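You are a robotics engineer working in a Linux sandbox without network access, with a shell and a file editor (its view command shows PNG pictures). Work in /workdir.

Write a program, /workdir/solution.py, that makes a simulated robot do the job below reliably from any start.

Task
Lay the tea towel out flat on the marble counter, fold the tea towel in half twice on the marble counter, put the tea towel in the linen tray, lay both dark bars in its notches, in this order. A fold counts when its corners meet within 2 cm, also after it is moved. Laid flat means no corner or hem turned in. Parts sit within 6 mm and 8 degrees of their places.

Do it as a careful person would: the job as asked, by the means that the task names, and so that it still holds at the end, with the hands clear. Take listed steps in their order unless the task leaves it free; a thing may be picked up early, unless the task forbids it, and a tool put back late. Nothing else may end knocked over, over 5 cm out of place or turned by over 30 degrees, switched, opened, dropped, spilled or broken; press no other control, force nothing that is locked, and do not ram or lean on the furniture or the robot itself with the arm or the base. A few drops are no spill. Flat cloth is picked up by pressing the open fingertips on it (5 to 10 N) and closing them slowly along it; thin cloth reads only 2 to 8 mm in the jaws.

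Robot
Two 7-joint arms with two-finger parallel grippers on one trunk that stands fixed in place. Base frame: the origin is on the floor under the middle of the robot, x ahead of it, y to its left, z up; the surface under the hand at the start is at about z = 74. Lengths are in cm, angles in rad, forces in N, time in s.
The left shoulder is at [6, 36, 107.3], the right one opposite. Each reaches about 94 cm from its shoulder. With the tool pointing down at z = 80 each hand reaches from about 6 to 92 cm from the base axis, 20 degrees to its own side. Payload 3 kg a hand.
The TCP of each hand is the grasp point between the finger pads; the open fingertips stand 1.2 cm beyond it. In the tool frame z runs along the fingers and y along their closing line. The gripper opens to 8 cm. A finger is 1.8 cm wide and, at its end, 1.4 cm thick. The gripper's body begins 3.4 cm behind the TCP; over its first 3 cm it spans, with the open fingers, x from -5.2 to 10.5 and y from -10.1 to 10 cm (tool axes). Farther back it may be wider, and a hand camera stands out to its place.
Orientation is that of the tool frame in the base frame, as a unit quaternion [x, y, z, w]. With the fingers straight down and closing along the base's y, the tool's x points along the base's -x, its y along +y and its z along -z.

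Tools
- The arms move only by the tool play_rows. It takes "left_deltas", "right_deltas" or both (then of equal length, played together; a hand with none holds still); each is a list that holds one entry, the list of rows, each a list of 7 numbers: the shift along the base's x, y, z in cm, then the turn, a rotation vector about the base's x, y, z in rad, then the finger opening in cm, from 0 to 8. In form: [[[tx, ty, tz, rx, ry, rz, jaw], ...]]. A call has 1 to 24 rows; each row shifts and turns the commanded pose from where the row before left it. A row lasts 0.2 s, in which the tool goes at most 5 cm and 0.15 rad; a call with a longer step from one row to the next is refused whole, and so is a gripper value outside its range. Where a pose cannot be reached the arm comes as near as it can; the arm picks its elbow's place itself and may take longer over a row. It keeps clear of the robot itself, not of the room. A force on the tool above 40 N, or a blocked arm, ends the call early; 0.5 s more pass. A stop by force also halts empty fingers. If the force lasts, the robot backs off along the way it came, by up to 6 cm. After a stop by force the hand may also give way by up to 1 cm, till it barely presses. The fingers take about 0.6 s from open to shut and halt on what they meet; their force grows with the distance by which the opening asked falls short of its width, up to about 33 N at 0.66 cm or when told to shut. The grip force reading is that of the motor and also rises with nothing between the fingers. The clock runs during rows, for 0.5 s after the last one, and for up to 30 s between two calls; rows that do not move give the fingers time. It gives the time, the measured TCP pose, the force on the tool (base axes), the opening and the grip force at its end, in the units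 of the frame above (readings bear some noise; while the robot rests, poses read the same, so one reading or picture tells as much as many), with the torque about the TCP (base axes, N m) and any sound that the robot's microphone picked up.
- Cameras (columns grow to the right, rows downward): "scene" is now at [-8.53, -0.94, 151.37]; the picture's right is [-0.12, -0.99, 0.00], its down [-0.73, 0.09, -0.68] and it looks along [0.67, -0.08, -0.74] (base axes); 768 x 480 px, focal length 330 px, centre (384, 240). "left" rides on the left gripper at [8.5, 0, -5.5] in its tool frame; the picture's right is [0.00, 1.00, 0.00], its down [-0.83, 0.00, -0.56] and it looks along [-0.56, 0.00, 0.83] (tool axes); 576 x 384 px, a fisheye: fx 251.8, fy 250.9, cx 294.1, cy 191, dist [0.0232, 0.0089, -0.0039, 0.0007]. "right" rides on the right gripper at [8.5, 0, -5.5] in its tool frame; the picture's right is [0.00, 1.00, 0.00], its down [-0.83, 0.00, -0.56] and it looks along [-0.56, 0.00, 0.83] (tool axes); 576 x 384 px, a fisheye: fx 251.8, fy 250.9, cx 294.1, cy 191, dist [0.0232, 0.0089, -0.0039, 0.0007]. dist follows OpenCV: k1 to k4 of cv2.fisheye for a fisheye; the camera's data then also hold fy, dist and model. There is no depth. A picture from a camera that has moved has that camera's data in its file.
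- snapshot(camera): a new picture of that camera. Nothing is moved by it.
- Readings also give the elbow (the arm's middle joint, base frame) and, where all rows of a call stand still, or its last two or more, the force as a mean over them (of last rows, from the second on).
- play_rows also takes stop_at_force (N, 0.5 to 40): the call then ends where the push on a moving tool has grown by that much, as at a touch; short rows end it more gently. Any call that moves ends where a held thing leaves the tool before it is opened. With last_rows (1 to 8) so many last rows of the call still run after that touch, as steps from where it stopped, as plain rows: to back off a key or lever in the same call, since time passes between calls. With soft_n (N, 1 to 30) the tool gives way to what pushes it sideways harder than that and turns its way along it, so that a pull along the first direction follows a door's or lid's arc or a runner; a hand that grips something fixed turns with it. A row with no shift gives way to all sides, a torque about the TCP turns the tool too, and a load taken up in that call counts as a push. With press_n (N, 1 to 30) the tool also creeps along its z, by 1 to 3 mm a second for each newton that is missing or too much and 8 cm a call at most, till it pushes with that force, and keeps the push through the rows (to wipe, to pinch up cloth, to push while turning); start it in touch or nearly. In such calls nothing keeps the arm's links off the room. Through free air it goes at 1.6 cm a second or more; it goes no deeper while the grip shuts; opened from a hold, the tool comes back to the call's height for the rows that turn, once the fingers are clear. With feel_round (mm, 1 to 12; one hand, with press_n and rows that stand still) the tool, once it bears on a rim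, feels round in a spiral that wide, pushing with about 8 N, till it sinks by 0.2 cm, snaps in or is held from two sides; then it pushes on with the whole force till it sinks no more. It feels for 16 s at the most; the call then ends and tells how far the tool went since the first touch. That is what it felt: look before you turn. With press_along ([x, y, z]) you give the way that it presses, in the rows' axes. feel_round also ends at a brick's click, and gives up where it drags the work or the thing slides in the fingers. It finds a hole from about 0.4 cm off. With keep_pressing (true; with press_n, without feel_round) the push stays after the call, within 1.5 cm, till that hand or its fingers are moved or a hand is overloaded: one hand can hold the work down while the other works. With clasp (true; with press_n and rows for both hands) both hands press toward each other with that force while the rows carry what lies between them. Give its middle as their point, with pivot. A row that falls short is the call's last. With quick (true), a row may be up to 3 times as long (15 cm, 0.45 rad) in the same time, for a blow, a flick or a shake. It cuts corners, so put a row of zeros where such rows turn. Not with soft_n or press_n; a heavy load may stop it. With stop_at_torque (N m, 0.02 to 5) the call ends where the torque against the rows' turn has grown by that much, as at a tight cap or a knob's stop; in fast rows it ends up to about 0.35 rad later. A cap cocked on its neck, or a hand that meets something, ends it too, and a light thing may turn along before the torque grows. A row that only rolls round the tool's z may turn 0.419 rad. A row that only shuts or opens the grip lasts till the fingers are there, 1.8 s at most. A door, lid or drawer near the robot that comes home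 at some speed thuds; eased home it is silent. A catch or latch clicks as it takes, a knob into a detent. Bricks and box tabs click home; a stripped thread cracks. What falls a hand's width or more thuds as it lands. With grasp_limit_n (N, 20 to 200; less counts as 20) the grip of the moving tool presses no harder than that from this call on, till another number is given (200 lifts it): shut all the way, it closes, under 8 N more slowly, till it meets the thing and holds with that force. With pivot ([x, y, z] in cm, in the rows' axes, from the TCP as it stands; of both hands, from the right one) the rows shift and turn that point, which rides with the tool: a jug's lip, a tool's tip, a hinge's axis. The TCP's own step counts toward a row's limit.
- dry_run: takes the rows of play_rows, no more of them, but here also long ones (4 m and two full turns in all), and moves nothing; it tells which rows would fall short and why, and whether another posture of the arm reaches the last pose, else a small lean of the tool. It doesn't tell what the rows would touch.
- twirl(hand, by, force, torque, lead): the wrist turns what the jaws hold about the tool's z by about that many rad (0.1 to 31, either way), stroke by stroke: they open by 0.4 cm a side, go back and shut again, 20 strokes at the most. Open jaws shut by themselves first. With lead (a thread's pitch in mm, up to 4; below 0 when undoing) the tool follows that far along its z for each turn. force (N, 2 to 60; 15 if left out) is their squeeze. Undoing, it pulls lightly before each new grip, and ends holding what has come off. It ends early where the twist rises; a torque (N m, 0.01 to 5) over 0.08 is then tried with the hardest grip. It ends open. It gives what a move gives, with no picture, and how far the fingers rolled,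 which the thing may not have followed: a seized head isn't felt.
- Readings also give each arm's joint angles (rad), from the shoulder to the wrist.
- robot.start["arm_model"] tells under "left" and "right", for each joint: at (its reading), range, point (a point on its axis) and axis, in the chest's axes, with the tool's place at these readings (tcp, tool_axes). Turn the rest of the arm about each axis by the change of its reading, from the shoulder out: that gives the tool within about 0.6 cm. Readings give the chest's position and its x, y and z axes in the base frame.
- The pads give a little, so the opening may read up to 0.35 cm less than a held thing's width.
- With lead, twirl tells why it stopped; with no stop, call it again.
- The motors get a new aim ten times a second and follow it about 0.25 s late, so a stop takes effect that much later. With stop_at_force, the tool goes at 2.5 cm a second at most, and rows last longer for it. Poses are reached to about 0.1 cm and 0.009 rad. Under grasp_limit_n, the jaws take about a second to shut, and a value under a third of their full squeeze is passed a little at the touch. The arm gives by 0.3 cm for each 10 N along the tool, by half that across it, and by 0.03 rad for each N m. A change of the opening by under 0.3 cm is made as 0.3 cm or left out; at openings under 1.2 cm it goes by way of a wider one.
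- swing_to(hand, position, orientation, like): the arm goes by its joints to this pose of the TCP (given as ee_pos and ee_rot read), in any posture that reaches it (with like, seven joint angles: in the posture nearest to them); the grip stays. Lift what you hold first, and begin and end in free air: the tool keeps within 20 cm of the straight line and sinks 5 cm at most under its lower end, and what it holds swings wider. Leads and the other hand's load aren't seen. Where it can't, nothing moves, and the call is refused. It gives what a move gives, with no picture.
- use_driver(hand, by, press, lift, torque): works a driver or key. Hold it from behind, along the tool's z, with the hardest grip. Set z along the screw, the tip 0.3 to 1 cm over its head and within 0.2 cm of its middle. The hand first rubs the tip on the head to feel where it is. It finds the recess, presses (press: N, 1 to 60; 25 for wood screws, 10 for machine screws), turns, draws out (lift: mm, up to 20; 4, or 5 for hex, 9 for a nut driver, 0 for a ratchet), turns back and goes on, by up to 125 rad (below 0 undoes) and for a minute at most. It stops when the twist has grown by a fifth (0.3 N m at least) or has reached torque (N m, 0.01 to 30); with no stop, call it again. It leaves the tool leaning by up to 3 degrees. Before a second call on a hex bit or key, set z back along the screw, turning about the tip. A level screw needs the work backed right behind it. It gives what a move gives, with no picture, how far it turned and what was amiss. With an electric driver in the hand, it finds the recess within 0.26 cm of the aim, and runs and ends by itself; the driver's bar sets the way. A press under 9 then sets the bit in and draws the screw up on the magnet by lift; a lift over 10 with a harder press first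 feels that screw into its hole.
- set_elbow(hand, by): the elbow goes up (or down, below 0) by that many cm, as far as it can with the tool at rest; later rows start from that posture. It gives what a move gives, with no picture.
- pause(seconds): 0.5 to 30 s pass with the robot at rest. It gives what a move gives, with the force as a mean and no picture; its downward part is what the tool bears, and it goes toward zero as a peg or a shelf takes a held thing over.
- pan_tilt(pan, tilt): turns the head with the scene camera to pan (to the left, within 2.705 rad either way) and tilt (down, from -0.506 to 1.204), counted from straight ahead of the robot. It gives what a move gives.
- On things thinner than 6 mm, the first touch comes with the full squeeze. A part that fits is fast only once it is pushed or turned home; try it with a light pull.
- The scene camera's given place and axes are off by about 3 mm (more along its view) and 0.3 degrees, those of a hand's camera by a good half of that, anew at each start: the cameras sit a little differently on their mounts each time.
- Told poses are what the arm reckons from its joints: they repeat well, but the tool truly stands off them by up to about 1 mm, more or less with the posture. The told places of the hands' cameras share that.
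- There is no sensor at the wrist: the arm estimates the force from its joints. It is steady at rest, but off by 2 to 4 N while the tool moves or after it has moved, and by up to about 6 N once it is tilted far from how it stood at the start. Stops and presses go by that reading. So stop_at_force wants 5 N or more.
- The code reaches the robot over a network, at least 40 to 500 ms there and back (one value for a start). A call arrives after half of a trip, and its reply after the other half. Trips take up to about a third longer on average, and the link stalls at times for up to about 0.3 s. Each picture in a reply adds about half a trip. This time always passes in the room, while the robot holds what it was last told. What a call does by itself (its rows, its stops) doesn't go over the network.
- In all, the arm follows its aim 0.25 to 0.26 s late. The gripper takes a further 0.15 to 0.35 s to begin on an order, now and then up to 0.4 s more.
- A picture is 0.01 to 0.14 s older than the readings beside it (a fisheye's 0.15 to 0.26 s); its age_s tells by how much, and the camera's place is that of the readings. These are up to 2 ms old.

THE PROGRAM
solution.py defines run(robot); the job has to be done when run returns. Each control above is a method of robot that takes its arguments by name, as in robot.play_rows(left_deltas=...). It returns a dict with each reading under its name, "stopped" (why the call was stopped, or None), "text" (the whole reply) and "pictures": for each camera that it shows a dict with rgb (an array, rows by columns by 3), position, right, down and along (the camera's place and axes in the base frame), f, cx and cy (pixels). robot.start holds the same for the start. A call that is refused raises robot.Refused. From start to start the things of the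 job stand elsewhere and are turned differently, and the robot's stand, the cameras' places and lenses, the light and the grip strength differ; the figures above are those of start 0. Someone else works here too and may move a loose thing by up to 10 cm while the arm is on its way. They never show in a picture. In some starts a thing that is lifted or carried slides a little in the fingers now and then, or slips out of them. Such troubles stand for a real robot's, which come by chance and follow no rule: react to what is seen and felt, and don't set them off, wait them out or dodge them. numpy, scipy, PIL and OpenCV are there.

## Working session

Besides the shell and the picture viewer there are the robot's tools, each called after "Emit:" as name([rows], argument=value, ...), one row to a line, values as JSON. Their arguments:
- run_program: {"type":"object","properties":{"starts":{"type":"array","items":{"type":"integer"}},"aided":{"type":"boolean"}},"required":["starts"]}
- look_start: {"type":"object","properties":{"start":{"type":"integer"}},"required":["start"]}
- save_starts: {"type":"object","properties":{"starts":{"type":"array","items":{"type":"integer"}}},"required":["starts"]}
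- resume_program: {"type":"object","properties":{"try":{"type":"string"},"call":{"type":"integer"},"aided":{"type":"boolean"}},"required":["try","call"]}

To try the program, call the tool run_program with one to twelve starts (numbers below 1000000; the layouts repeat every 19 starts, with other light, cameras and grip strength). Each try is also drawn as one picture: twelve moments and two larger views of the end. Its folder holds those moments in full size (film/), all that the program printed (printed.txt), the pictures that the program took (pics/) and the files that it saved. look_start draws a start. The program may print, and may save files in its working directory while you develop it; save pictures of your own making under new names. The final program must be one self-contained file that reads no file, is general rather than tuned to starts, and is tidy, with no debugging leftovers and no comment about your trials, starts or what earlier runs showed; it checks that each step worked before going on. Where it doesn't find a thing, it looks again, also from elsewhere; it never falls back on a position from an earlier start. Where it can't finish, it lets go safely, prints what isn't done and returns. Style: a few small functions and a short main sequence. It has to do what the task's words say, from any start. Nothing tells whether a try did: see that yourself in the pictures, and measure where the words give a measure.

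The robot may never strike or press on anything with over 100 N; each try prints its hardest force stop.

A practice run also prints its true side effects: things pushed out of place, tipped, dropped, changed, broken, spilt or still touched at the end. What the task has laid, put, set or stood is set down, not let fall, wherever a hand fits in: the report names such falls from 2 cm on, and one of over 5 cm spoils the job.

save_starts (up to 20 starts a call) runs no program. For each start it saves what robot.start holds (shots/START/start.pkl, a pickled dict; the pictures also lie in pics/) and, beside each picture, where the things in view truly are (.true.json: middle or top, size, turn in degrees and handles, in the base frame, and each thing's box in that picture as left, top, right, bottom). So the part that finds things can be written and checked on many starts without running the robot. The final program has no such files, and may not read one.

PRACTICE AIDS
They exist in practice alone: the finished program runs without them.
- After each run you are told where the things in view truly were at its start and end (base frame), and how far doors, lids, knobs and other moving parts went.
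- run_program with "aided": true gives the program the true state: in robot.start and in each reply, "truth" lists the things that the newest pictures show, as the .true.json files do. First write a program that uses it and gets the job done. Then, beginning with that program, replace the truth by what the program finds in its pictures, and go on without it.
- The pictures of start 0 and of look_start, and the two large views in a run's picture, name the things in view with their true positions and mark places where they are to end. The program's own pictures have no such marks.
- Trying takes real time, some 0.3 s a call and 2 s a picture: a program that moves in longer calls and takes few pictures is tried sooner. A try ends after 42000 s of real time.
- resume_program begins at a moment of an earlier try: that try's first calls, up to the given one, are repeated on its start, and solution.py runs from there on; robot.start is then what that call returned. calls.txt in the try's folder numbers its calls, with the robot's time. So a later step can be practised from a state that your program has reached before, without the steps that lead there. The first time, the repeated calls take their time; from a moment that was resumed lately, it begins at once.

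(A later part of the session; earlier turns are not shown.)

Emit:
run_program(starts=[107,108,109,110,111,112,113,114,115,116,117,119], aided=true)

```text
start 107: the program ran to its end; ended at 340 s after 154 calls; force stops 0; side effects: none; picture: runs/054_start107/film.png
truly, at the start (base frame, cm): tea towel middle [59.9, 36.0, 76.1], its own corners [[44.1, 34.7, 74.1], [58.9, 29.5, 74.1], [69.5, 43.6, 74.1], [64.8, 41.6, 75.9]], 23% lying open; marble counter top [69.9, 1.0, 74.0], turned 90.0 degrees; linen tray top [68.5, -37.0, 74.8], turned -90.0 degrees; dark bar middle [44.8, -37.5, 74.8], turned -93.0 degrees; dark bar middle [51.1, -37.2, 74.8], turned -95.0 degrees; linen tray middle [68.5, -37.0, 76.3], turned -90.0 degrees; mailer leaflet middle [89.1, 0.4, 88.7], turned -80.0 degrees
truly, at the end (base frame, cm): tea towel middle [67.5, -36.0, 75.4], its own corners [[55.3, -42.7, 75.0], [56.2, -43.8, 75.9], [56.4, -43.9, 75.9], [56.0, -42.5, 74.9]], 25% lying open; marble counter top [69.9, 1.0, 74.0], turned 90.0 degrees; linen tray top [68.4, -37.0, 74.8], turned -90.0 degrees; dark bar middle [74.3, -37.1, 78.0], turned -90.0 degrees; dark bar middle [62.5, -37.1, 78.0], turned -90.0 degrees; linen tray middle [68.4, -37.0, 76.3], turned -90.0 degrees; hopper lid middle [75.5, -58.3, 74.7], turned -90.0 degrees; copper hopper middle [65.5, -62.8, 76.3], turned -90.0 degrees; wing nut middle [50.0, 57.5, 75.2], turned -120.0 degrees; grounds drawer middle [51.4, -62.8, 76.3], turned -90.0 degrees; thick washer middle [61.5, 58.5, 74.4], turned -90.0 degrees; wing nut middle [54.5, 64.5, 75.2], turned -70.0 degrees; ring burr middle [74.5, -68.3, 75.1], turned -20.0 degrees; pusher block middle [69.0, 57.5, 75.8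], turned -90.0 degrees; thick washer middle [62.5, 65.0, 74.4], turned -90.0 degrees; follower disc middle [73.0, 65.0, 75.8], turned -90.0 degrees
truly, parts that move: blue mailer front wall turns from 90 (shut) to 0 (open) degrees: 0 at the start, 0 to 0 on the way, 0 at the end; blue mailer right front ear turns from 90 (shut) to 0 (open) degrees: -0 at the start, -0 to -0 on the way, -0 at the end

start 108: the program ran to its end; ended at 602 s after 233 calls; force stops 0; side effects: none; picture: runs/054_start108/film.png
truly, at the start (base frame, cm): tea towel middle [67.9, 36.0, 76.0], its own corners [[52.7, 33.6, 74.1], [67.1, 29.3, 74.1], [78.0, 43.3, 74.1], [72.1, 41.9, 76.0]], 21% lying open; marble counter top [79.9, 1.0, 74.0], turned 90.0 degrees; linen tray top [78.5, -37.0, 74.8], turned -90.0 degrees; dark bar middle [55.4, -30.2, 74.8], turned -90.0 degrees; dark bar middle [60.0, -37.9, 74.8], turned -91.0 degrees; linen tray middle [78.5, -37.0, 76.3], turned -90.0 degrees; grounds drawer middle [61.4, -62.8, 76.3], turned -90.0 degrees
truly, at the end (base frame, cm): tea towel middle [69.4, 17.8, 74.1], its own corners [[51.8, 40.5, 74.1], [51.9, -4.6, 74.2], [84.0, -5.2, 74.1], [83.7, 40.0, 74.1]], 94% lying open; marble counter top [79.9, 1.0, 74.0], turned 90.0 degrees; linen tray top [78.5, -37.0, 74.8], turned -90.0 degrees; dark bar middle [55.4, -30.2, 74.8], turned -90.0 degrees; dark bar middle [60.0, -37.9, 74.8], turned -91.0 degrees; wing nut middle [60.0, 57.5, 75.2], turned -120.0 degrees; thick washer middle [71.5, 58.5, 74.4], turned -90.0 degrees; wing nut middle [64.5, 64.5, 75.2], turned -70.0 degrees; linen tray middle [78.5, -37.0, 76.3], turned -90.0 degrees; pusher block middle [79.0, 57.5, 75.8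], turned -90.0 degrees; thick washer middle [72.5, 65.0, 74.4], turned -90.0 degrees; follower disc middle [83.0, 65.0, 75.8], turned -90.0 degrees
truly, parts that move: blue mailer left front ear turns from 90 (shut) to 0 (open) degrees: -0 at the start, -0 to -0 on the way, -0 at the end; blue mailer front wall turns from 90 (shut) to 0 (open) degrees: 0 at the start, 0 to 0 on the way, 0 at the end

start 109: the program ran to its end; ended at 295 s after 131 calls; force stops 0; side effects: none; picture: runs/054_start109/film.png
truly, at the start (base frame, cm): tea towel middle [61.7, 40.0, 75.9], its own corners [[45.5, 37.3, 74.1], [60.0, 33.6, 74.1], [71.1, 49.2, 74.1], [65.2, 47.1, 75.0]], 23% lying open; marble counter top [74.9, 6.0, 74.0], turned 90.0 degrees; linen tray top [73.5, -32.0, 74.8], turned -90.0 degrees; dark bar middle [50.5, -26.4, 74.8], turned -93.0 degrees; dark bar middle [54.5, -30.7, 74.8], turned -90.0 degrees; linen tray middle [73.5, -32.0, 76.3], turned -90.0 degrees; mailer leaflet middle [89.5, 16.8, 88.7], turned -84.0 degrees; wing nut middle [55.0, 62.5, 75.2], turned -120.0 degrees; thick washer middle [66.5, 63.5, 74.4], turned -90.0 degrees; pusher block middle [74.0, 62.5, 75.8], turned -90.0 degrees
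truly, at the end (base frame, cm): tea towel middle [75.0, -31.1, 76.2], its own corners [[62.1, -36.3, 74.9], [61.8, -39.0, 74.9], [63.5, -39.2, 75.2], [84.1, -32.6, 75.1]], 23% lying open; marble counter top [74.9, 6.0, 74.0], turned 90.0 degrees; linen tray top [73.5, -32.0, 74.8], turned -90.0 degrees; dark bar middle [50.5, -26.4, 74.8], turned -93.0 degrees; dark bar middle [54.5, -30.7, 74.8], turned -90.0 degrees; wing nut middle [55.0, 62.5, 75.2], turned -120.0 degrees; linen tray middle [73.5, -32.0, 76.3], turned -90.0 degrees; thick washer middle [66.5, 63.5, 74.4], turned -90.0 degrees; wing nut middle [59.5, 69.5, 75.2], turned -70.0 degrees; pusher block middle [74.0, 62.5, 75.8], turned -90.0 degrees; thick washer middle [67.5, 70.0, 74.4], turned -90.0 degrees; follower disc middle [78.0, 70.0, 75.8], turned -90.0 degrees; grounds drawer middle [56.4, -57.8, 76.3], turned -90.0 degrees
truly, parts that move: blue mailer left inner wall turns from 90 (shut) to 0 (open) degrees: -0 at the start, -0 to -0 on the way, -0 at the end; blue mailer left wall top turns from 90 (shut) to 0 (open) degrees: -0 at the start, -0 to -0 on the way, -0 at the end; blue mailer left outer wall turns from 90 (shut) to 0 (open) degrees: -0 at the start, -0 to -0 on the way, -0 at the end; blue mailer left front ear turns from 90 (shut) to 0 (open) degrees: -0 at the start, -0 to -0 on the way, -0 at the end; blue mailer front wall turns from 90 (shut) to 0 (open) degrees: 0 at the start, 0 to 0 on the way, 0 at the end

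start 110: the program ran to its end; ended at 310 s after 155 calls; force stops 0; side effects: none; picture: runs/054_start110/film.png
truly, at the start (base frame, cm): tea towel middle [73.4, 42.6, 76.2], its own corners [[57.6, 40.1, 74.1], [70.2, 36.0, 74.1], [83.6, 50.1, 74.1], [77.6, 47.2, 78.1]], 21% lying open; marble counter top [79.9, 6.0, 74.0], turned 90.0 degrees; linen tray top [78.5, -32.0, 74.8], turned -90.0 degrees; dark bar middle [55.4, -19.7, 74.8], turned -96.0 degrees; dark bar middle [61.2, -32.0, 74.8], turned -91.0 degrees; linen tray middle [78.5, -32.0, 76.3], turned -90.0 degrees
truly, at the end (base frame, cm): tea towel middle [76.8, -31.6, 75.3], its own corners [[64.8, -38.5, 75.0], [65.7, -36.6, 77.0], [66.0, -38.6, 76.5], [70.0, -33.6, 74.9]], 26% lying open; marble counter top [79.9, 6.0, 74.0], turned 90.0 degrees; linen tray top [78.1, -32.0, 74.8], turned -90.0 degrees; dark bar middle [84.2, -32.1, 78.0], turned -90.0 degrees; dark bar middle [72.1, -31.9, 78.0], turned -90.0 degrees; linen tray middle [78.1, -32.0, 76.3], turned -90.0 degrees; hopper lid middle [85.5, -53.3, 74.7], turned -90.0 degrees; copper hopper middle [75.5, -57.8, 76.3], turned -90.0 degrees; grounds drawer middle [61.4, -57.8, 76.3], turned -90.0 degrees; wing nut middle [60.0, 62.5, 75.2], turned -120.0 degrees; thick washer middle [71.5, 63.5, 74.4], turned -90.0 degrees; ring burr middle [84.5, -63.3, 75.1], turned -20.0 degrees; wing nut middle [64.5, 69.5, 75.2], turned -70.0 degrees; pusher block middle [79.0, 62.5, 75.8], turned -90.0 degrees; thick washer middle [72.5, 70.0, 74.4], turned -90.0 degrees; mailer leaflet middle [96.9, 2.9, 88.7], turned -102.0 degrees
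truly, parts that move: blue mailer left inner wall turns from 90 (shut) to 0 (open) degrees: -0 at the start, -0 to -0 on the way, -0 at the end; blue mailer left wall top turns from 90 (shut) to 0 (open) degrees: -0 at the start, -0 to -0 on the way, -0 at the end; blue mailer left outer wall turns from 90 (shut) to 0 (open) degrees: -0 at the start, -0 to -0 on the way, -0 at the end; blue mailer left front ear turns from 90 (shut) to 0 (open) degrees: -0 at the start, -0 to -0 on the way, -0 at the end; blue mailer front wall turns from 90 (shut) to 0 (open) degrees: 0 at the start, 0 to 0 on the way, 0 at the end; blue mailer right front ear turns from 90 (shut) to 0 (open) degrees: -0 at the start, -0 to -0 on the way, -0 at the end; blue mailer right outer wall turns from 90 (shut) to 0 (open) degrees: -0 at the start, -0 to -0 on the way, -0 at the end

start 111: the program ran to its end; ended at 301 s after 138 calls; force stops 0; side effects: none; picture: runs/054_start111/film.png
truly, at the start (base frame, cm): tea towel middle [75.2, 31.8, 76.0], its own corners [[59.0, 34.9, 74.1], [70.8, 25.8, 74.1], [86.5, 35.0, 74.1], [82.3, 37.4, 74.1]], 23% lying open; marble counter top [75.0, -4.0, 74.0], turned 90.0 degrees; linen tray top [73.5, -42.0, 74.8], turned -90.0 degrees; dark bar middle [48.3, -41.6, 74.8], turned -94.0 degrees; dark bar middle [54.2, -33.8, 74.8], turned -98.0 degrees; mailer leaflet middle [89.1, -5.5, 88.7], turned -107.0 degrees; linen tray middle [73.5, -42.0, 76.3], turned -90.0 degrees
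truly, at the end (base frame, cm): tea towel middle [72.5, -41.0, 75.2], its own corners [[61.1, -48.7, 75.1], [60.7, -48.9, 75.9], [62.4, -48.7, 76.7], [61.9, -48.2, 74.9]], 26% lying open; marble counter top [75.0, -4.0, 74.0], turned 90.0 degrees; linen tray top [73.3, -42.0, 74.8], turned -90.0 degrees; dark bar middle [79.2, -41.9, 78.0], turned -90.0 degrees; dark bar middle [67.2, -41.9, 78.0], turned -90.0 degrees; linen tray middle [73.3, -42.0, 76.3], turned -90.0 degrees; hopper lid middle [80.5, -63.3, 74.7], turned -90.0 degrees; copper hopper middle [70.5, -67.8, 76.3], turned -90.0 degrees; wing nut middle [55.0, 52.5, 75.2], turned -120.0 degrees; grounds drawer middle [56.4, -67.8, 76.3], turned -90.0 degrees; thick washer middle [66.5, 53.5, 74.4], turned -90.0 degrees; wing nut middle [59.5, 59.5, 75.2], turned -70.0 degrees; ring burr middle [79.5, -73.3, 75.1], turned -20.0 degrees; pusher block middle [74.0, 52.5, 75.8], turned -90.0 degrees; thick washer middle [67.5, 60.0, 74.4], turned -90.0 degrees; mailer leaflet middle [89.1, -5.5, 88.7], turned -107.0 degrees
truly, parts that move: blue mailer left inner wall turns from 90 (shut) to 0 (open) degrees: -0 at the start, -0 to -0 on the way, -0 at the end; blue mailer left outer wall turns from 90 (shut) to 0 (open) degrees: -0 at the start, -0 to -0 on the way, -0 at the end; blue mailer left front ear turns from 90 (shut) to 0 (open) degrees: -0 at the start, -0 to -0 on the way, -0 at the end; blue mailer front wall turns from 90 (shut) to 0 (open) degrees: -0 at the start, -0 to -0 on the way, -0 at the end; blue mailer right front ear turns from 90 (shut) to 0 (open) degrees: -0 at the start, -0 to -0 on the way, -0 at the end; blue mailer right outer wall turns from 90 (shut) to 0 (open)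 degrees: -0 at the start, -0 to -0 on the way, -0 at the end; blue mailer right inner wall turns from 90 (shut) to 0 (open) degrees: -0 at the start, -0 to -0 on the way, -0 at the end

start 112: the program ran to its end; ended at 363 s after 139 calls; force stops 1, the hardest at 40 N; side effects: none; picture: runs/054_start112/film.png
truly, at the start (base frame, cm): tea towel middle [60.0, 28.2, 76.1], its own corners [[44.4, 31.5, 74.1], [56.0, 22.6, 74.1], [70.5, 32.5, 74.1], [65.5, 33.3, 78.6]], 22% lying open; marble counter top [69.9, -4.0, 74.0], turned 90.0 degrees; linen tray top [68.5, -42.0, 74.8], turned -90.0 degrees; dark bar middle [45.0, -40.8, 74.8], turned -95.0 degrees; dark bar middle [50.9, -41.1, 74.8], turned 92.0 degrees; linen tray middle [68.5, -42.0, 76.3], turned -90.0 degrees; mailer leaflet middle [86.6, 6.6, 88.7], turned -77.0 degrees; grounds drawer middle [51.4, -67.8, 76.3], turned -90.0 degrees
truly, at the end (base frame, cm): tea towel middle [68.0, -43.7, 75.5], its own corners [[56.2, -35.9, 76.0], [58.9, -40.8, 75.2], [58.2, -38.0, 76.2], [64.5, -40.8, 75.5]], 25% lying open; marble counter top [69.9, -4.0, 74.0], turned 90.0 degrees; linen tray top [68.5, -42.0, 74.8], turned -90.0 degrees; dark bar middle [45.0, -40.8, 74.8], turned -95.0 degrees; dark bar middle [50.9, -41.1, 74.8], turned 92.0 degrees; wing nut middle [50.0, 52.5, 75.2], turned -120.0 degrees; thick washer middle [61.5, 53.5, 74.4], turned -90.0 degrees; wing nut middle [54.5, 59.5, 75.2], turned -70.0 degrees; linen tray middle [68.5, -42.0, 76.3], turned -90.0 degrees; pusher block middle [69.0, 52.5, 75.8], turned -90.0 degrees; thick washer middle [62.5, 60.0, 74.4], turned -90.0 degrees; follower disc middle [73.0, 60.0, 75.8], turned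 -90.0 degrees
truly, parts that move: blue mailer left inner wall turns from 90 (shut) to 0 (open) degrees: -0 at the start, -0 to -0 on the way, -0 at the end; blue mailer left outer wall turns from 90 (shut) to 0 (open) degrees: -0 at the start, -0 to -0 on the way, -0 at the end; blue mailer left front ear turns from 90 (shut) to 0 (open) degrees: -0 at the start, -0 to -0 on the way, -0 at the end; blue mailer front wall turns from 90 (shut) to 0 (open) degrees: 0 at the start, 0 to 0 on the way, 0 at the end

start 113: the program ran to its end; ended at 309 s after 151 calls; force stops 0; side effects: none; picture: runs/054_start113/film.png
truly, at the start (base frame, cm): tea towel middle [65.3, 27.7, 76.3], its own corners [[49.5, 24.3, 74.1], [63.8, 21.2, 74.1], [73.7, 34.7, 74.1], [64.4, 26.8, 80.0]], 20% lying open; marble counter top [75.0, -4.0, 74.0], turned 90.0 degrees; linen tray top [73.5, -42.0, 74.8], turned -90.0 degrees; dark bar middle [49.6, -42.7, 74.8], turned -96.0 degrees; dark bar middle [55.5, -33.5, 74.8], turned -87.0 degrees; linen tray middle [73.5, -42.0, 76.3], turned -90.0 degrees
truly, at the end (base frame, cm): tea towel middle [73.1, -41.2, 75.2], its own corners [[61.2, -48.7, 74.9], [61.6, -46.7, 75.4], [62.7, -49.0, 75.1], [62.5, -48.8, 74.9]], 26% lying open; marble counter top [75.0, -4.0, 74.0], turned 90.0 degrees; linen tray top [73.5, -42.0, 74.8], turned -90.0 degrees; dark bar middle [79.5, -42.1, 78.0], turned -90.0 degrees; dark bar middle [67.4, -42.3, 78.0], turned -90.0 degrees; linen tray middle [73.5, -42.0, 76.3], turned -90.0 degrees; hopper lid middle [80.5, -63.3, 74.7], turned -90.0 degrees; copper hopper middle [70.5, -67.8, 76.3], turned -90.0 degrees; wing nut middle [55.0, 52.5, 75.2], turned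 -120.0 degrees; grounds drawer middle [56.4, -67.8, 76.3], turned -90.0 degrees; thick washer middle [66.5, 53.5, 74.4], turned -90.0 degrees; wing nut middle [59.5, 59.5, 75.2], turned -70.0 degrees; ring burr middle [79.5, -73.3, 75.1], turned -20.0 degrees; pusher block middle [74.0, 52.5, 75.8], turned -90.0 degrees; thick washer middle [67.5, 60.0, 74.4], turned -90.0 degrees; follower disc middle [78.0, 60.0, 75.8], turned -90.0 degrees
truly, parts that move: blue mailer front wall turns from 90 (shut) to 0 (open) degrees: 0 at the start, 0 to 0 on the way, 0 at the end; blue mailer right front ear turns from 90 (shut) to 0 (open) degrees: -0 at the start, -0 to -0 on the way, -0 at the end

start 114: the program ran to its end; ended at 656 s after 273 calls; force stops 0; side effects: none; picture: runs/054_start114/film.png
truly, at the start (base frame, cm): tea towel middle [66.6, 24.0, 76.1], its own corners [[51.0, 19.4, 74.1], [65.8, 16.9, 74.1], [74.7, 32.6, 74.1], [68.4, 25.5, 81.4]], 22% lying open; marble counter top [75.0, -9.0, 74.0], turned 90.0 degrees; linen tray top [73.5, -47.0, 74.8], turned -90.0 degrees; dark bar middle [51.5, -42.7, 74.8], turned -93.0 degrees; dark bar middle [56.5, -46.5, 74.8], turned -92.0 degrees; mailer leaflet middle [93.9, -11.1, 88.7], turned -78.0 degrees; linen tray middle [73.5, -47.0, 76.3], turned -90.0 degrees
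truly, at the end (base frame, cm): tea towel middle [72.5, -47.2, 75.2], its own corners [[61.6, -40.5, 76.5], [61.4, -39.6, 75.4], [60.8, -39.5, 75.7], [62.0, -40.4, 76.3]], 26% lying open; marble counter top [75.0, -9.0, 74.0], turned 90.0 degrees; linen tray top [73.8, -47.0, 74.8], turned -90.0 degrees; dark bar middle [79.9, -47.2, 78.0], turned -90.0 degrees; dark bar middle [67.9, -47.0, 78.0], turned -90.0 degrees; linen tray middle [73.8, -47.0, 76.3], turned -90.0 degrees; hopper lid middle [80.5, -68.3, 74.7], turned -90.0 degrees; copper hopper middle [70.5, -72.8, 76.3], turned -90.0 degrees; wing nut middle [55.0, 47.5, 75.2], turned -120.0 degrees; grounds drawer middle [56.4, -72.8, 76.3], turned -90.0 degrees; thick washer middle [66.5, 48.5, 74.4], turned -90.0 degrees; wing nut middle [59.5, 54.5, 75.2], turned -70.0 degrees; ring burr middle [79.5, -78.3, 75.1], turned -20.0 degrees; pusher block middle [74.0, 47.5, 75.8], turned -90.0 degrees; thick washer middle [67.5, 55.0, 74.4], turned -90.0 degrees; mailer leaflet middle [93.9, -11.1, 88.7], turned -78.0 degrees
truly, parts that move: blue mailer left inner wall turns from 90 (shut) to 0 (open) degrees: -0 at the start, -0 to -0 on the way, -0 at the end; blue mailer left front ear turns from 90 (shut) to 0 (open) degrees: -0 at the start, -0 to -0 on the way, -0 at the end; blue mailer front wall turns from 90 (shut) to 0 (open) degrees: 0 at the start, 0 to 0 on the way, 0 at the end

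start 115: the program ran to its end; ended at 307 s after 150 calls; force stops 0; side effects: none; picture: runs/054_start115/film.png
truly, at the start (base frame, cm): tea towel middle [62.6, 39.8, 76.1], its own corners [[47.0, 38.2, 74.1], [60.8, 33.1, 74.1], [70.7, 47.9, 74.1], [62.8, 39.2, 79.0]], 21% lying open; marble counter top [64.9, 1.0, 74.0], turned 90.0 degrees; linen tray top [63.5, -37.0, 74.8], turned -90.0 degrees; dark bar middle [41.1, -30.4, 74.8], turned -88.0 degrees; dark bar middle [45.8, -35.5, 74.8], turned -91.0 degrees; linen tray middle [63.5, -37.0, 76.3], turned -90.0 degrees; mailer leaflet middle [78.6, 12.8, 88.7], turned -93.0 degrees; hopper lid middle [70.5, -58.3, 74.7], turned -90.0 degrees; copper hopper middle [60.5, -62.8, 76.3], turned -90.0 degrees; grounds drawer middle [46.4, -62.8, 76.3], turned -90.0 degrees
truly, at the end (base frame, cm): tea towel middle [62.3, -36.1, 75.3], its own corners [[50.4, -43.3, 75.0], [51.3, -44.1, 75.9], [51.5, -44.2, 76.1], [51.1, -43.0, 74.9]], 25% lying open; marble counter top [64.9, 1.0, 74.0], turned 90.0 degrees; linen tray top [63.5, -37.0, 74.8], turned -90.0 degrees; dark bar middle [69.6, -37.4, 78.0], turned -90.0 degrees; dark bar middle [57.6, -37.3, 78.0], turned -90.0 degrees; linen tray middle [63.5, -37.0, 76.3], turned -90.0 degrees; hopper lid middle [70.5, -58.3, 74.7], turned -90.0 degrees; copper hopper middle [60.5, -62.8, 76.3], turned -90.0 degrees; wing nut middle [45.0, 57.5, 75.2], turned -120.0 degrees; grounds drawer middle [46.4, -62.8, 76.3], turned -90.0 degrees; thick washer middle [56.5, 58.5, 74.4], turned -90.0 degrees; wing nut middle [49.5, 64.5, 75.2], turned -70.0 degrees; ring burr middle [69.5, -68.3, 75.1], turned -20.0 degrees; pusher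 block middle [64.0, 57.5, 75.8], turned -90.0 degrees; thick washer middle [57.5, 65.0, 74.4], turned -90.0 degrees; follower disc middle [68.0, 65.0, 75.8], turned -90.0 degrees
truly, parts that move: blue mailer left inner wall turns from 90 (shut) to 0 (open) degrees: -0 at the start, -0 to -0 on the way, -0 at the end; blue mailer left outer wall turns from 90 (shut) to 0 (open) degrees: -0 at the start, -0 to -0 on the way, -0 at the end; blue mailer left front ear turns from 90 (shut) to 0 (open) degrees: -0 at the start, -0 to -0 on the way, -0 at the end; blue mailer front wall turns from 90 (shut) to 0 (open) degrees: 0 at the start, 0 to 0 on the way, 0 at the end

start 116: the program ran to its end; ended at 608 s after 249 calls; force stops 0; side effects: none; picture: runs/054_start116/film.png
truly, at the start (base frame, cm): tea towel middle [63.0, 27.7, 75.9], its own corners [[47.1, 24.6, 74.1], [60.1, 20.2, 74.1], [71.7, 35.6, 74.1], [67.3, 35.7, 74.7]], 21% lying open; marble counter top [70.0, -4.0, 74.0], turned 90.0 degrees; linen tray top [68.5, -42.0, 74.8], turned -90.0 degrees; dark bar middle [45.6, -32.1, 74.8], turned -95.0 degrees; dark bar middle [50.4, -37.3, 74.8], turned -91.0 degrees; linen tray middle [68.5, -42.0, 76.3], turned -90.0 degrees; mailer leaflet middle [86.4, -1.4, 88.7], turned -93.0 degrees; copper hopper middle [65.5, -67.8, 76.3], turned -90.0 degrees; hopper lid middle [75.5, -63.3, 74.7], turned -90.0 degrees; grounds drawer middle [51.4, -67.8, 76.3], turned -90.0 degrees; wing nut middle [50.0, 52.5, 75.2], turned -120.0 degrees; pusher block middle [69.0, 52.5, 75.8], turned -90.0 degrees; thick washer middle [61.5, 53.5, 74.4], turned -90.0 degrees
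truly, at the end (base frame, cm): tea towel middle [53.1, 13.0, 74.2], its own corners [[44.8, -9.5, 74.6], [45.7, 35.9, 74.5], [45.2, 35.7, 74.4], [45.3, -9.8, 74.6]], 50% lying open; marble counter top [70.0, -4.0, 74.0], turned 90.0 degrees; linen tray top [68.5, -42.0, 74.8], turned -90.0 degrees; dark bar middle [45.6, -32.1, 74.8], turned -95.0 degrees; dark bar middle [50.4, -37.3, 74.8], turned -91.0 degrees; wing nut middle [50.0, 52.5, 75.2], turned -120.0 degrees; thick washer middle [61.5, 53.5, 74.4], turned -90.0 degrees; wing nut middle [54.5, 59.5, 75.2], turned -70.0 degrees; linen tray middle [68.5, -42.0, 76.3], turned -90.0 degrees; pusher block middle [69.0, 52.5, 75.8], turned -90.0 degrees; thick washer middle [62.5, 60.0, 74.4], turned -90.0 degrees; follower disc middle [73.0, 60.0, 75.8], turned -90.0 degrees
truly, parts that move: blue mailer left front ear turns from 90 (shut) to 0 (open) degrees: -0 at the start, -0 to -0 on the way, -0 at the end; blue mailer front wall turns from 90 (shut) to 0 (open) degrees: 0 at the start, 0 to 0 on the way, 0 at the end; blue mailer right front ear turns from 90 (shut) to 0 (open) degrees: -0 at the start, -0 to -0 on the way, -0 at the end; blue mailer right outer wall turns from 90 (shut) to 0 (open) degrees: -0 at the start, -0 to -0 on the way, -0 at the end

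start 117: the program ran to its end; ended at 327 s after 134 calls; force stops 0; side effects: none; picture: runs/054_start117/film.png
truly, at the start (base frame, cm): tea towel middle [62.3, 28.4, 76.2], its own corners [[47.6, 22.1, 74.1], [62.6, 21.6, 74.1], [68.8, 38.5, 74.1], [63.6, 25.6, 79.7]], 22% lying open; marble counter top [70.0, -9.0, 74.0], turned 90.0 degrees; linen tray top [68.5, -47.0, 74.8], turned -90.0 degrees; dark bar middle [43.6, -43.6, 74.8], turned -92.0 degrees; dark bar middle [49.4, -45.6, 74.8], turned -79.0 degrees; mailer leaflet middle [87.4, -3.2, 88.7], turned -86.0 degrees; pusher block middle [69.0, 47.5, 75.8], turned -90.0 degrees; thick washer middle [61.5, 48.5, 74.4], turned -90.0 degrees; wing nut middle [50.0, 47.5, 75.2], turned -120.0 degrees; linen tray middle [68.5, -47.0, 76.3], turned -90.0 degrees
truly, at the end (base frame, cm): tea towel middle [68.0, -46.5, 76.0], its own corners [[55.2, -52.5, 74.9], [57.7, -53.7, 76.9], [65.1, -54.2, 75.6], [55.4, -52.3, 74.9]], 23% lying open; marble counter top [70.0, -9.0, 74.0], turned 90.0 degrees; linen tray top [68.5, -47.0, 74.8], turned -90.0 degrees; dark bar middle [43.6, -43.6, 74.8], turned -92.0 degrees; dark bar middle [49.4, -45.6, 74.8], turned -79.0 degrees; wing nut middle [50.0, 47.5, 75.2], turned -120.0 degrees; thick washer middle [61.5, 48.5, 74.4], turned -90.0 degrees; wing nut middle [54.5, 54.5, 75.2], turned -70.0 degrees; linen tray middle [68.5, -47.0, 76.3], turned -90.0 degrees; pusher block middle [69.0, 47.5, 75.8], turned -90.0 degrees; thick washer middle [62.5, 55.0, 74.4], turned -90.0 degrees; follower disc middle [73.0, 55.0, 75.8], turned -90.0 degrees

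start 119: the program ran to its end; ended at 146 s after 72 calls; force stops 0; side effects: none; picture: runs/054_start119/film.png
truly, at the start (base frame, cm): tea towel middle [70.7, 23.5, 76.0], its own corners [[55.2, 24.0, 74.1], [67.8, 17.2, 74.1], [82.7, 29.5, 74.1], [75.2, 29.5, 75.4]], 21% lying open; marble counter top [74.9, -9.0, 74.0], turned 90.0 degrees; linen tray top [73.5, -47.0, 74.8], turned -90.0 degrees; dark bar middle [50.3, -46.6, 74.8], turned -90.0 degrees; dark bar middle [55.4, -50.1, 74.8], turned 94.0 degrees; mailer leaflet middle [93.9, 4.0, 88.7], turned -86.0 degrees; linen tray middle [73.5, -47.0, 76.3], turned -90.0 degrees; pusher block middle [74.0, 47.5, 75.8], turned -90.0 degrees
truly, at the end (base frame, cm): tea towel middle [58.6, 8.7, 74.2], its own corners [[52.1, 32.2, 74.6], [50.1, -13.2, 74.5], [50.2, -14.4, 74.7], [50.7, 30.5, 74.1]], 50% lying open; marble counter top [74.9, -9.0, 74.0], turned 90.0 degrees; linen tray top [73.5, -47.0, 74.8], turned -90.0 degrees; dark bar middle [50.3, -46.6, 74.8], turned -90.0 degrees; dark bar middle [55.4, -50.1, 74.8], turned 94.0 degrees; wing nut middle [55.0, 47.5, 75.2], turned -120.0 degrees; thick washer middle [66.5, 48.5, 74.4], turned -90.0 degrees; wing nut middle [59.5, 54.5, 75.2], turned -70.0 degrees; linen tray middle [73.5, -47.0, 76.3], turned -90.0 degrees; pusher block middle [74.0, 47.5, 75.8], turned -90.0 degrees; thick washer middle [67.5, 55.0, 74.4], turned -90.0 degrees; follower disc middle [78.0, 55.0, 75.8], turned -90.0 degrees
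truly, parts that move: blue mailer left front ear turns from 90 (shut) to 0 (open) degrees: -0 at the start, -0 to -0 on the way, -0 at the end; blue mailer left outer wall turns from 90 (shut) to 0 (open) degrees: -0 at the start, -0 to -0 on the way, -0 at the end; blue mailer front wall turns from 90 (shut) to 0 (open) degrees: -0 at the start, -0 to -0 on the way, -0 at the end; blue mailer right front ear turns from 90 (shut) to 0 (open) degrees: -0 at the start, -0 to -0 on the way, -0 at the end
```

```bash
cd /workdir; for d in runs/054_*; do mkdir -p keep/$(basename $d); cp -r $d/pics keep/$(basename $d)/; done; python dev/story.py 54 40; python dev/f2q.py 54; grep -H "   pack\|fit_pack" runs/054_*/log.txt | sed 's/runs.054_start//; s/.log.txt//'; cat dev/trayv.py
```

```text
s107 [0] 19:Lc0(2,0.61) ~ 29tail:Rc2(4,0.36) △ 43:Rc1(1,0.46) LAY U0.56@54(0.98) F1 59:L0.23R0.23 strip67=1.0,1.2 F2 71:L0.73 pack82=1.4 pack91=3.1 CLAMP tray108=1.9 BAR DRAG DRAG BAR shift-0.05 shift-0.08 {The towel lies folded in the tray, under}
s108 [602] 19:Lc0(2,0.22) ~ 29tail:Rc2(3,0.54) △ 43:Rc1(2,0.26) LAY U2.41@57(0.93) SMOOTH U2.42@70(0.88) 77:Lc0(2,0.32) ~ 87tail:Rc2(2,0.19) △ 101:Rc1(2,0.38) LAY U1.79@114(0.94) SMOOTH U1.70@127(0.9) 134:Lc0(2,0.26)Rc1(2,0.26) LAY U1.62@148(0.95) SMOOTH U1.59@161(0.9) 168:Lc0(2,0.35)Rc1(2,0.22) LAY U1.72@182(0.94) DRAW 194:Lc0(2,0.22) ~ 204tail:Rc2(2,0.54) △ 218:Rc1(2,0.26) LAY {towel is not laid flat} {towel is not folded and in the tray, and}
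s109 [295] DRAW 24:Lc0(2,0.15) ~ 34tail:Rc2(1,0.53) △ 48:Rc1(2,0.28) LAY U1.11@59(0.97) SMOOTH U0.77@72(0.99) F1 77:L0.22R0.22 strip85=0.9,0.7 F2 89:L0.31 pack100=1.9 pack109=2.1 CLAMP tray126=23.2 {towel does not lie neatly in the tray} {towel is not folded and in the tray, and}
s110 [0] 19:Lc0(2,0.25) ~ 29tail:Rc2(2,0.42) △ 43:Rc1(1,0.24) LAY U0.74@56(0.98) F1 61:L0.23R0.21 strip69=0.9,0.8 F2 73:L0.3 pack84=2.5 pack93=2.7 CLAMP tray110=7.4 BAR DRAG BAR shift-0.05 shift0.08 {The towel lies folded in the tray, under}
s111 [0] 19:Lc0(2,0.31) ~ 29tail:Rc2(1,0.39) △ 43:Rc1(2,0.23) LAY U0.60@54(0.99) F1 59:L0.26R0.23 strip67=1.2,0.8 F2 71:L0.29 pack82=2.0 pack91=1.9 CLAMP tray108=2.0 BAR BAR shift0.1 shift0.08 {The towel lies folded in the tray, under}
s112 [363] 19:Lc0(2,0.2) ~ 29tail:Rc2(4,0.2) △ 49:Lc3(2,0.0) !52: the force on the tool 53:Lc3(2,0.28) ~ ~ 68tail:Rc2(1,0.4) △ U0.99@81(0.98) F1 86:L0.44R0.24 strip94=0.2,0.2 F2 98:L0.44 pack109=9.6 pack117=9.5 CLAMP tray134=9.7 {towel does not lie neatly in the tray} {towel is not folded and in the tray, and}
s113 [0] 19:Lc0(2,0.24) ~ 29tail:Rc2(3,0.5) △ 43:Rc1(1,0.32) LAY U1.70@54(0.98) SMOOTH U0.76@67(0.99) F1 72:L0.56R0.52 strip80=0.9,1.3 F2 84:L0.32 pack95=2.1 pack104=2.4 CLAMP tray121=2.6 BAR BAR shift-0.1 shift-0.28 {The towel lies folded in the tray, under}
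s114 [0] 19:Lc0(1,0.18) ~ 29tail:Rc2(3,0.52) △ 49:Lc3(2,0.52) ~ 59tail:Rc1(1,0.22) △ 73:Rc2(1,0.18) LAY U5.44@84(0.91) 91:Lc3(1,0.7) ~ 101tail:Rc1(2,0.74) △ 115:Rc2(1,0.44) LAY U1.40@126(0.99) SMOOTH U1.51@139(0.99) DRAW 156:Lc3(1,0.41)Rc2(1,0.18) LAY U1.47@167(1.0) SMOOTH U1.45@180(0.99) F1 185:L0.48R0.41 strip193=0.5,0.5 F2 197:L0.59 pack208=2.2 pack216=1.9 CLAMP tray233=1.6 BAR DRAG BAR shift-0.23 shift0.0 {The towel lies folded in the tray, under}
s115 [0] 19:Lc0(1,0.0) 23:Lc0(1,0.26) ~ 33tail:Rc2(4,0.53) △ 47:Rc1(2,0.26) LAY U0.63@58(0.98) F1 63:L0.4R0.43 strip71=0.8,0.9 F2 75:L0.73 pack86=1.3 pack95=1.8 CLAMP tray112=1.8 BAR DRAG BAR shift-0.33 shift-0.33 {The towel lies folded in the tray, under}
s116 [608] 19:Lc0(2,0.19) ~ 29tail:Rc2(4,0.0) 33tail:Rc2(2,0.73) △ !34: the held thing left t {stopped in row 3 (right hand): the held } FLAP 58:Lc2(6,0.3) ~ 68tail:Rc2(2,0.32) △ 86:Lc3(1,0.65) ~ 96tail:Rc1(4,0.19) △ 116:Lc0(1,0.19) ~ 126tail:Rc2(4,0.89) △ !127: the held thing left t {stopped in row 2 (right hand): the held } FLAP 149:Lc3(1,0.57) ~ ~ 164tail:Rc2(2,0.38) △ 182:Lc1(1,0.24) ~ 192tail:Rc3(3,0.51) △ 206:Rc0(2,0.24) LAY U2.88@217(0.95) SMOOTH U1.49@230(0.97) F1 235:L0.22R0.24 strip243=0.6,0.5 F2 {left hand did not get where it was sent} {towel is not folded and in the tray, and}
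s117 [327] 19:Lc0(2,0.22) ~ 30tail:Rc2(4,0.7) △ 44:Rc1(2,0.29) LAY U2.65@55(0.97) SMOOTH U0.63@68(0.98) F1 73:L0.35R0.48 strip81=0.7,1.3 F2 85:L0.42 pack96=6.3 pack105=6.1 pack112=6.0 CLAMP tray129=10.1 {towel does not lie neatly in the tray} {towel is not folded and in the tray, and}
s119 [146] 19:Lc0(2,0.42) ~ 29tail:Rc2(2,0.46) △ 43:Rc1(2,0.23) LAY U0.87@54(0.98) F1 59:L0.23R0.23 strip67=2.3,1.2 {towel is out of shape} {towel is not folded and in the tray, and}
054_start107  | grip 0.73 0.69 z[76.8, 77.3] 0.69 -> 1.2/1.8 clamp 0.63 2.6/3.3 tray 1.6/1.9
054_start109  | grip 0.31 0.31 z[78.2, 78.4] 0.31 -> 1.7/1.8 clamp 0.4 2.3/3.3 tray 23.2/23.2
054_start110  | grip 0.3 0.3 z[78.4, 78.6] 0.3 -> 2.5/3.0 clamp 0.49 2.3/3.1 tray 7.4/7.4
054_start111  | grip 0.29 0.26 z[79.0, 79.1] 0.29 -> 2.0/2.4 clamp 0.44 1.9/2.5 tray 1.6/2.0
054_start112  | grip 0.44 0.4 z[74.7, 78.1] 0.4 -> 9.6/9.6 clamp 0.56 9.1/9.1 tray 9.6/9.7
054_start113  | grip 0.32 0.3 z[78.8, 78.8] 0.3 -> 4.0/6.5 clamp 0.48 2.2/2.5 tray 2.5/2.6
054_start114  | grip 0.59 0.37 z[77.8, 78.3] 0.37 -> 2.2/2.2 clamp 0.41 0.9/1.3 tray 1.5/1.6
054_start115  | grip 0.73 0.73 z[77.0, 77.8] 0.73 -> 0.9/1.7 clamp 0.43 2.4/2.9 tray 1.4/1.8
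054_start117  | grip 0.42 0.4 z[77.0, 78.3] 0.42 -> 6.3/6.3 clamp 0.57 6.1/6.4 tray 10.0/10.1
107:   fit_pack std 0.037 flaw 0.12
107:   pack [0.1,-0.2] [-0.4,0.0]
107:   fit_pack std 0.059 flaw 0.13
109:   fit_pack std 0.089 flaw 0.44
109:   pack [1.3,-0.9] [1.1,-1.0]
109:   fit_pack std 0.092 flaw 0.57
110:   fit_pack std 0.063 flaw 0.32
110:   pack [0.3,1.3] [-0.6,0.5]
110:   fit_pack std 0.081 flaw 0.20
111:   fit_pack std 0.061 flaw 0.17
111:   pack [1.8,-1.0] [-1.2,0.1]
111:   fit_pack std 0.055 flaw 0.14
112:   fit_pack std 0.132 flaw 0.47
112:   pack [2.4,-0.3] [0.1,1.5]
112:   fit_pack std 0.118 flaw 0.41
113:   fit_pack std 0.055 flaw 0.11
113:   pack [0.9,-1.3] [-0.4,0.3]
113:   fit_pack std 0.060 flaw 0.12
114:   fit_pack std 0.064 flaw 0.35
114:   pack [1.8,-1.0] [-0.7,-0.5]
114:   fit_pack std 0.048 flaw 0.11
115:   fit_pack std 0.036 flaw 0.07
115:   pack [0.0,-0.2] [0.0,-0.0]
115:   fit_pack std 0.056 flaw 0.13
117:   fit_pack std 0.128 flaw 0.46
117:   pack [-0.8,-0.9] [-2.4,-1.9]
117:   fit_pack std 0.227 flaw 0.62
import sys;sys.path.insert(0,'/workdir/dev')
from tools import *
# trayv.py cols run[.start]... : the looks at the towel in the tray, with the true corners
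ims=[]
for a in sys.argv[2:]:
    r,*s=a.split('.')
    for d in sorted(glob.glob(f'/workdir/runs/{int(r):03d}_start'+(s[0] if s else '*'))):
        st=int(d.split('start')[1])
        for l in open(d+'/log.txt'):
            if 'check_stowed' in l and 'see_cloth>look' in l:
                spec=f'{int(r)}.{st}.{l.split()[0]}'; F,cy=layout(st); c=load(picpath(spec)); k=13
                im=top(c,F+11,F+45,cy-52,cy-24,k,75.7); im=np.clip(im.astype('f')*210/np.percentile(im,90),0,255).astype('u1')
                T=true_corners(spec)
                if T is not None:
                    for p in T: cv2.circle(im,(int((cy-24-p[1])*k),int((F+45-p[0])*k)),2,(255,0,0),-1)
                    spec+=' %.1f'%max(np.linalg.norm(a-b) for a in T for b in T)
                cv2.putText(im,spec,(4,14),0,.5,(0,200,0),2); ims.append(im)
cv2.imwrite('/workdir/v/a.png',grid(ims,int(sys.argv[1])))
```

```bash
cd /workdir; python dev/trayv.py 3 54; cat dev/tools.py | head -60; cat dev/stripv.py
```

```text
import cv2,numpy as np,json,pickle,glob,os,sys
def proj(c,P):
    d=np.asarray(P,float)-c['position']
    x,y,z=d@c['right'],d@c['down'],d@c['along']
    if 'dist' in c:
        r=np.maximum(np.hypot(x,y),1e-9);th=np.arctan2(r,z);k=c['dist']
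        td=th*(1+k[0]*th**2+k[1]*th**4+k[2]*th**6+k[3]*th**8)
        return np.stack([c['cx']+c['f']*td*x/r,c['cy']+c['fy']*td*y/r],-1)
    return np.stack([c['cx']+c['f']*x/z,c['cy']+c['f']*y/z],-1)
def load(p):
    p=p[:-4] if p.endswith('.png') else p
    c=json.load(open(p+'.json'))
    for k in('position','right','down','along','dist'):
        if k in c:c[k]=np.array(c[k],float)
    c['rgb']=cv2.imread(p+'.png')[...,::-1].copy()
    return c
def top(c,x0,x1,y0,y1,s,z=74.1):
    X,Y=np.meshgrid(x1-np.arange(int((x1-x0)*s))/s,y1-np.arange(int((y1-y0)*s))/s,indexing='ij')
    uv=proj(c,np.stack([X,Y,np.full_like(X,z)],-1)).astype('f')
    return cv2.remap(c['rgb'][...,::-1].copy(),uv[...,0],uv[...,1],cv2.INTER_CUBIC)
def truth(i,name):
    out=[]
    for c in('scene','left','right'):
        for x in json.load(open(f'/workdir/shots/{i}/pics/000_{c}.true.json'))['things']:
            x.pop('box',None)
            if x['name']==name and x not in out: out.append(x)
    return out
def grid(ims,n):
    h=max(i.shape[0] for i in ims);w=max(i.shape[1] for i in ims)
    ims=[cv2.copyMakeBorder(i,0,h-i.shape[0],0,w-i.shape[1],0) for i in ims]
    while len(ims)%n: ims.append(ims[0]*0)
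    return np.vstack([np.hstack(ims[i:i+n]) for i in range(0,len(ims),n)])
def picpath(spec):
    """'14.1.8' -> picture of call 8 in run 14, start 1"""
    r,s,c=map(int,spec.split('.')); d=f'/workdir/runs/{r:03d}_start{s}'
    looks=[int(l.split()[0]) for l in open(d+'/log.txt') if '>look ' in l or ' look ' in l]
    ps=sorted((p for p in glob.glob(d+'/pics/*.png') if not os.path.basename(p).startswith('000')),key=lambda p:int(os.path.basename(p).split('_')[0]))
    return ps[len(ps)-len(looks)+looks.index(c)]
def true_corners(spec):
    r,s,c=map(int,spec.split('.')); T=None; seen=False
    for l in open(f'/workdir/runs/{r:03d}_start{s}/log.txt'):
        if l[0].isdigit():
            if seen: break
            seen=int(l.split()[0])==c
        if l.startswith('      T'): T=np.array(eval(l.split()[1]))
    return T
def layout(i):
    t=truth(i%19,'marble counter')[0]['top']; return t[0]-29.5,t[1]
def survey_white(spec,cam):
    r,s,c=map(int,spec.split('.'))
    ds=[d for d in sorted(glob.glob(f'/workdir/runs/*_start{s}')) if int(os.path.basename(d)[:3])<=r and glob.glob(d+f'/pics/00[45]_{cam}.png')]
    return load(glob.glob(ds[-1]+f'/pics/00[45]_{cam}.png')[0])['rgb']
import sys;sys.path.insert(0,'/workdir/dev')
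from tools import *
import re
# stripv.py cols scale run[.start] regex : plan views of looks whose caller matches, with the true corners
ims=[]; k=float(sys.argv[2])
for a in sys.argv[4:]:
    r,*s=a.split('.')
    for d in sorted(glob.glob(f'/workdir/runs/{int(r):03d}_start'+(s[0] if s else '*'))):
        st=int(d.split('start')[1]); prev=''
        for l in open(d+'/log.txt'):
            if l[0].isdigit() and 'see_cloth>look' in l:
                hit=re.search(sys.argv[3],prev+'|'+l); prev=l.strip()
                if not hit: continue
                spec=f'{int(r)}.{st}.{l.split()[0]}'; F,cy=layout(st); c=load(picpath(spec)); lane=np.clip(cy+16.5,8,21)
                im=top(c,F+1,F+29,lane-26,lane+26,k,74.6); im=np.clip(im.astype('f')*210/np.percentile(im,90),0,255).astype('u1')
                T=true_corners(spec)
                if T is not None:
                    for p in T: cv2.circle(im,(int((lane+26-p[1])*k),int((F+29-p[0])*k)),2,(255,0,0),-1)
                cv2.putText(im,spec,(4,14),0,.5,(0,200,0),2); ims.append(im)
cv2.imwrite('/workdir/v/a.png',grid(ims,int(sys.argv[1])))
```

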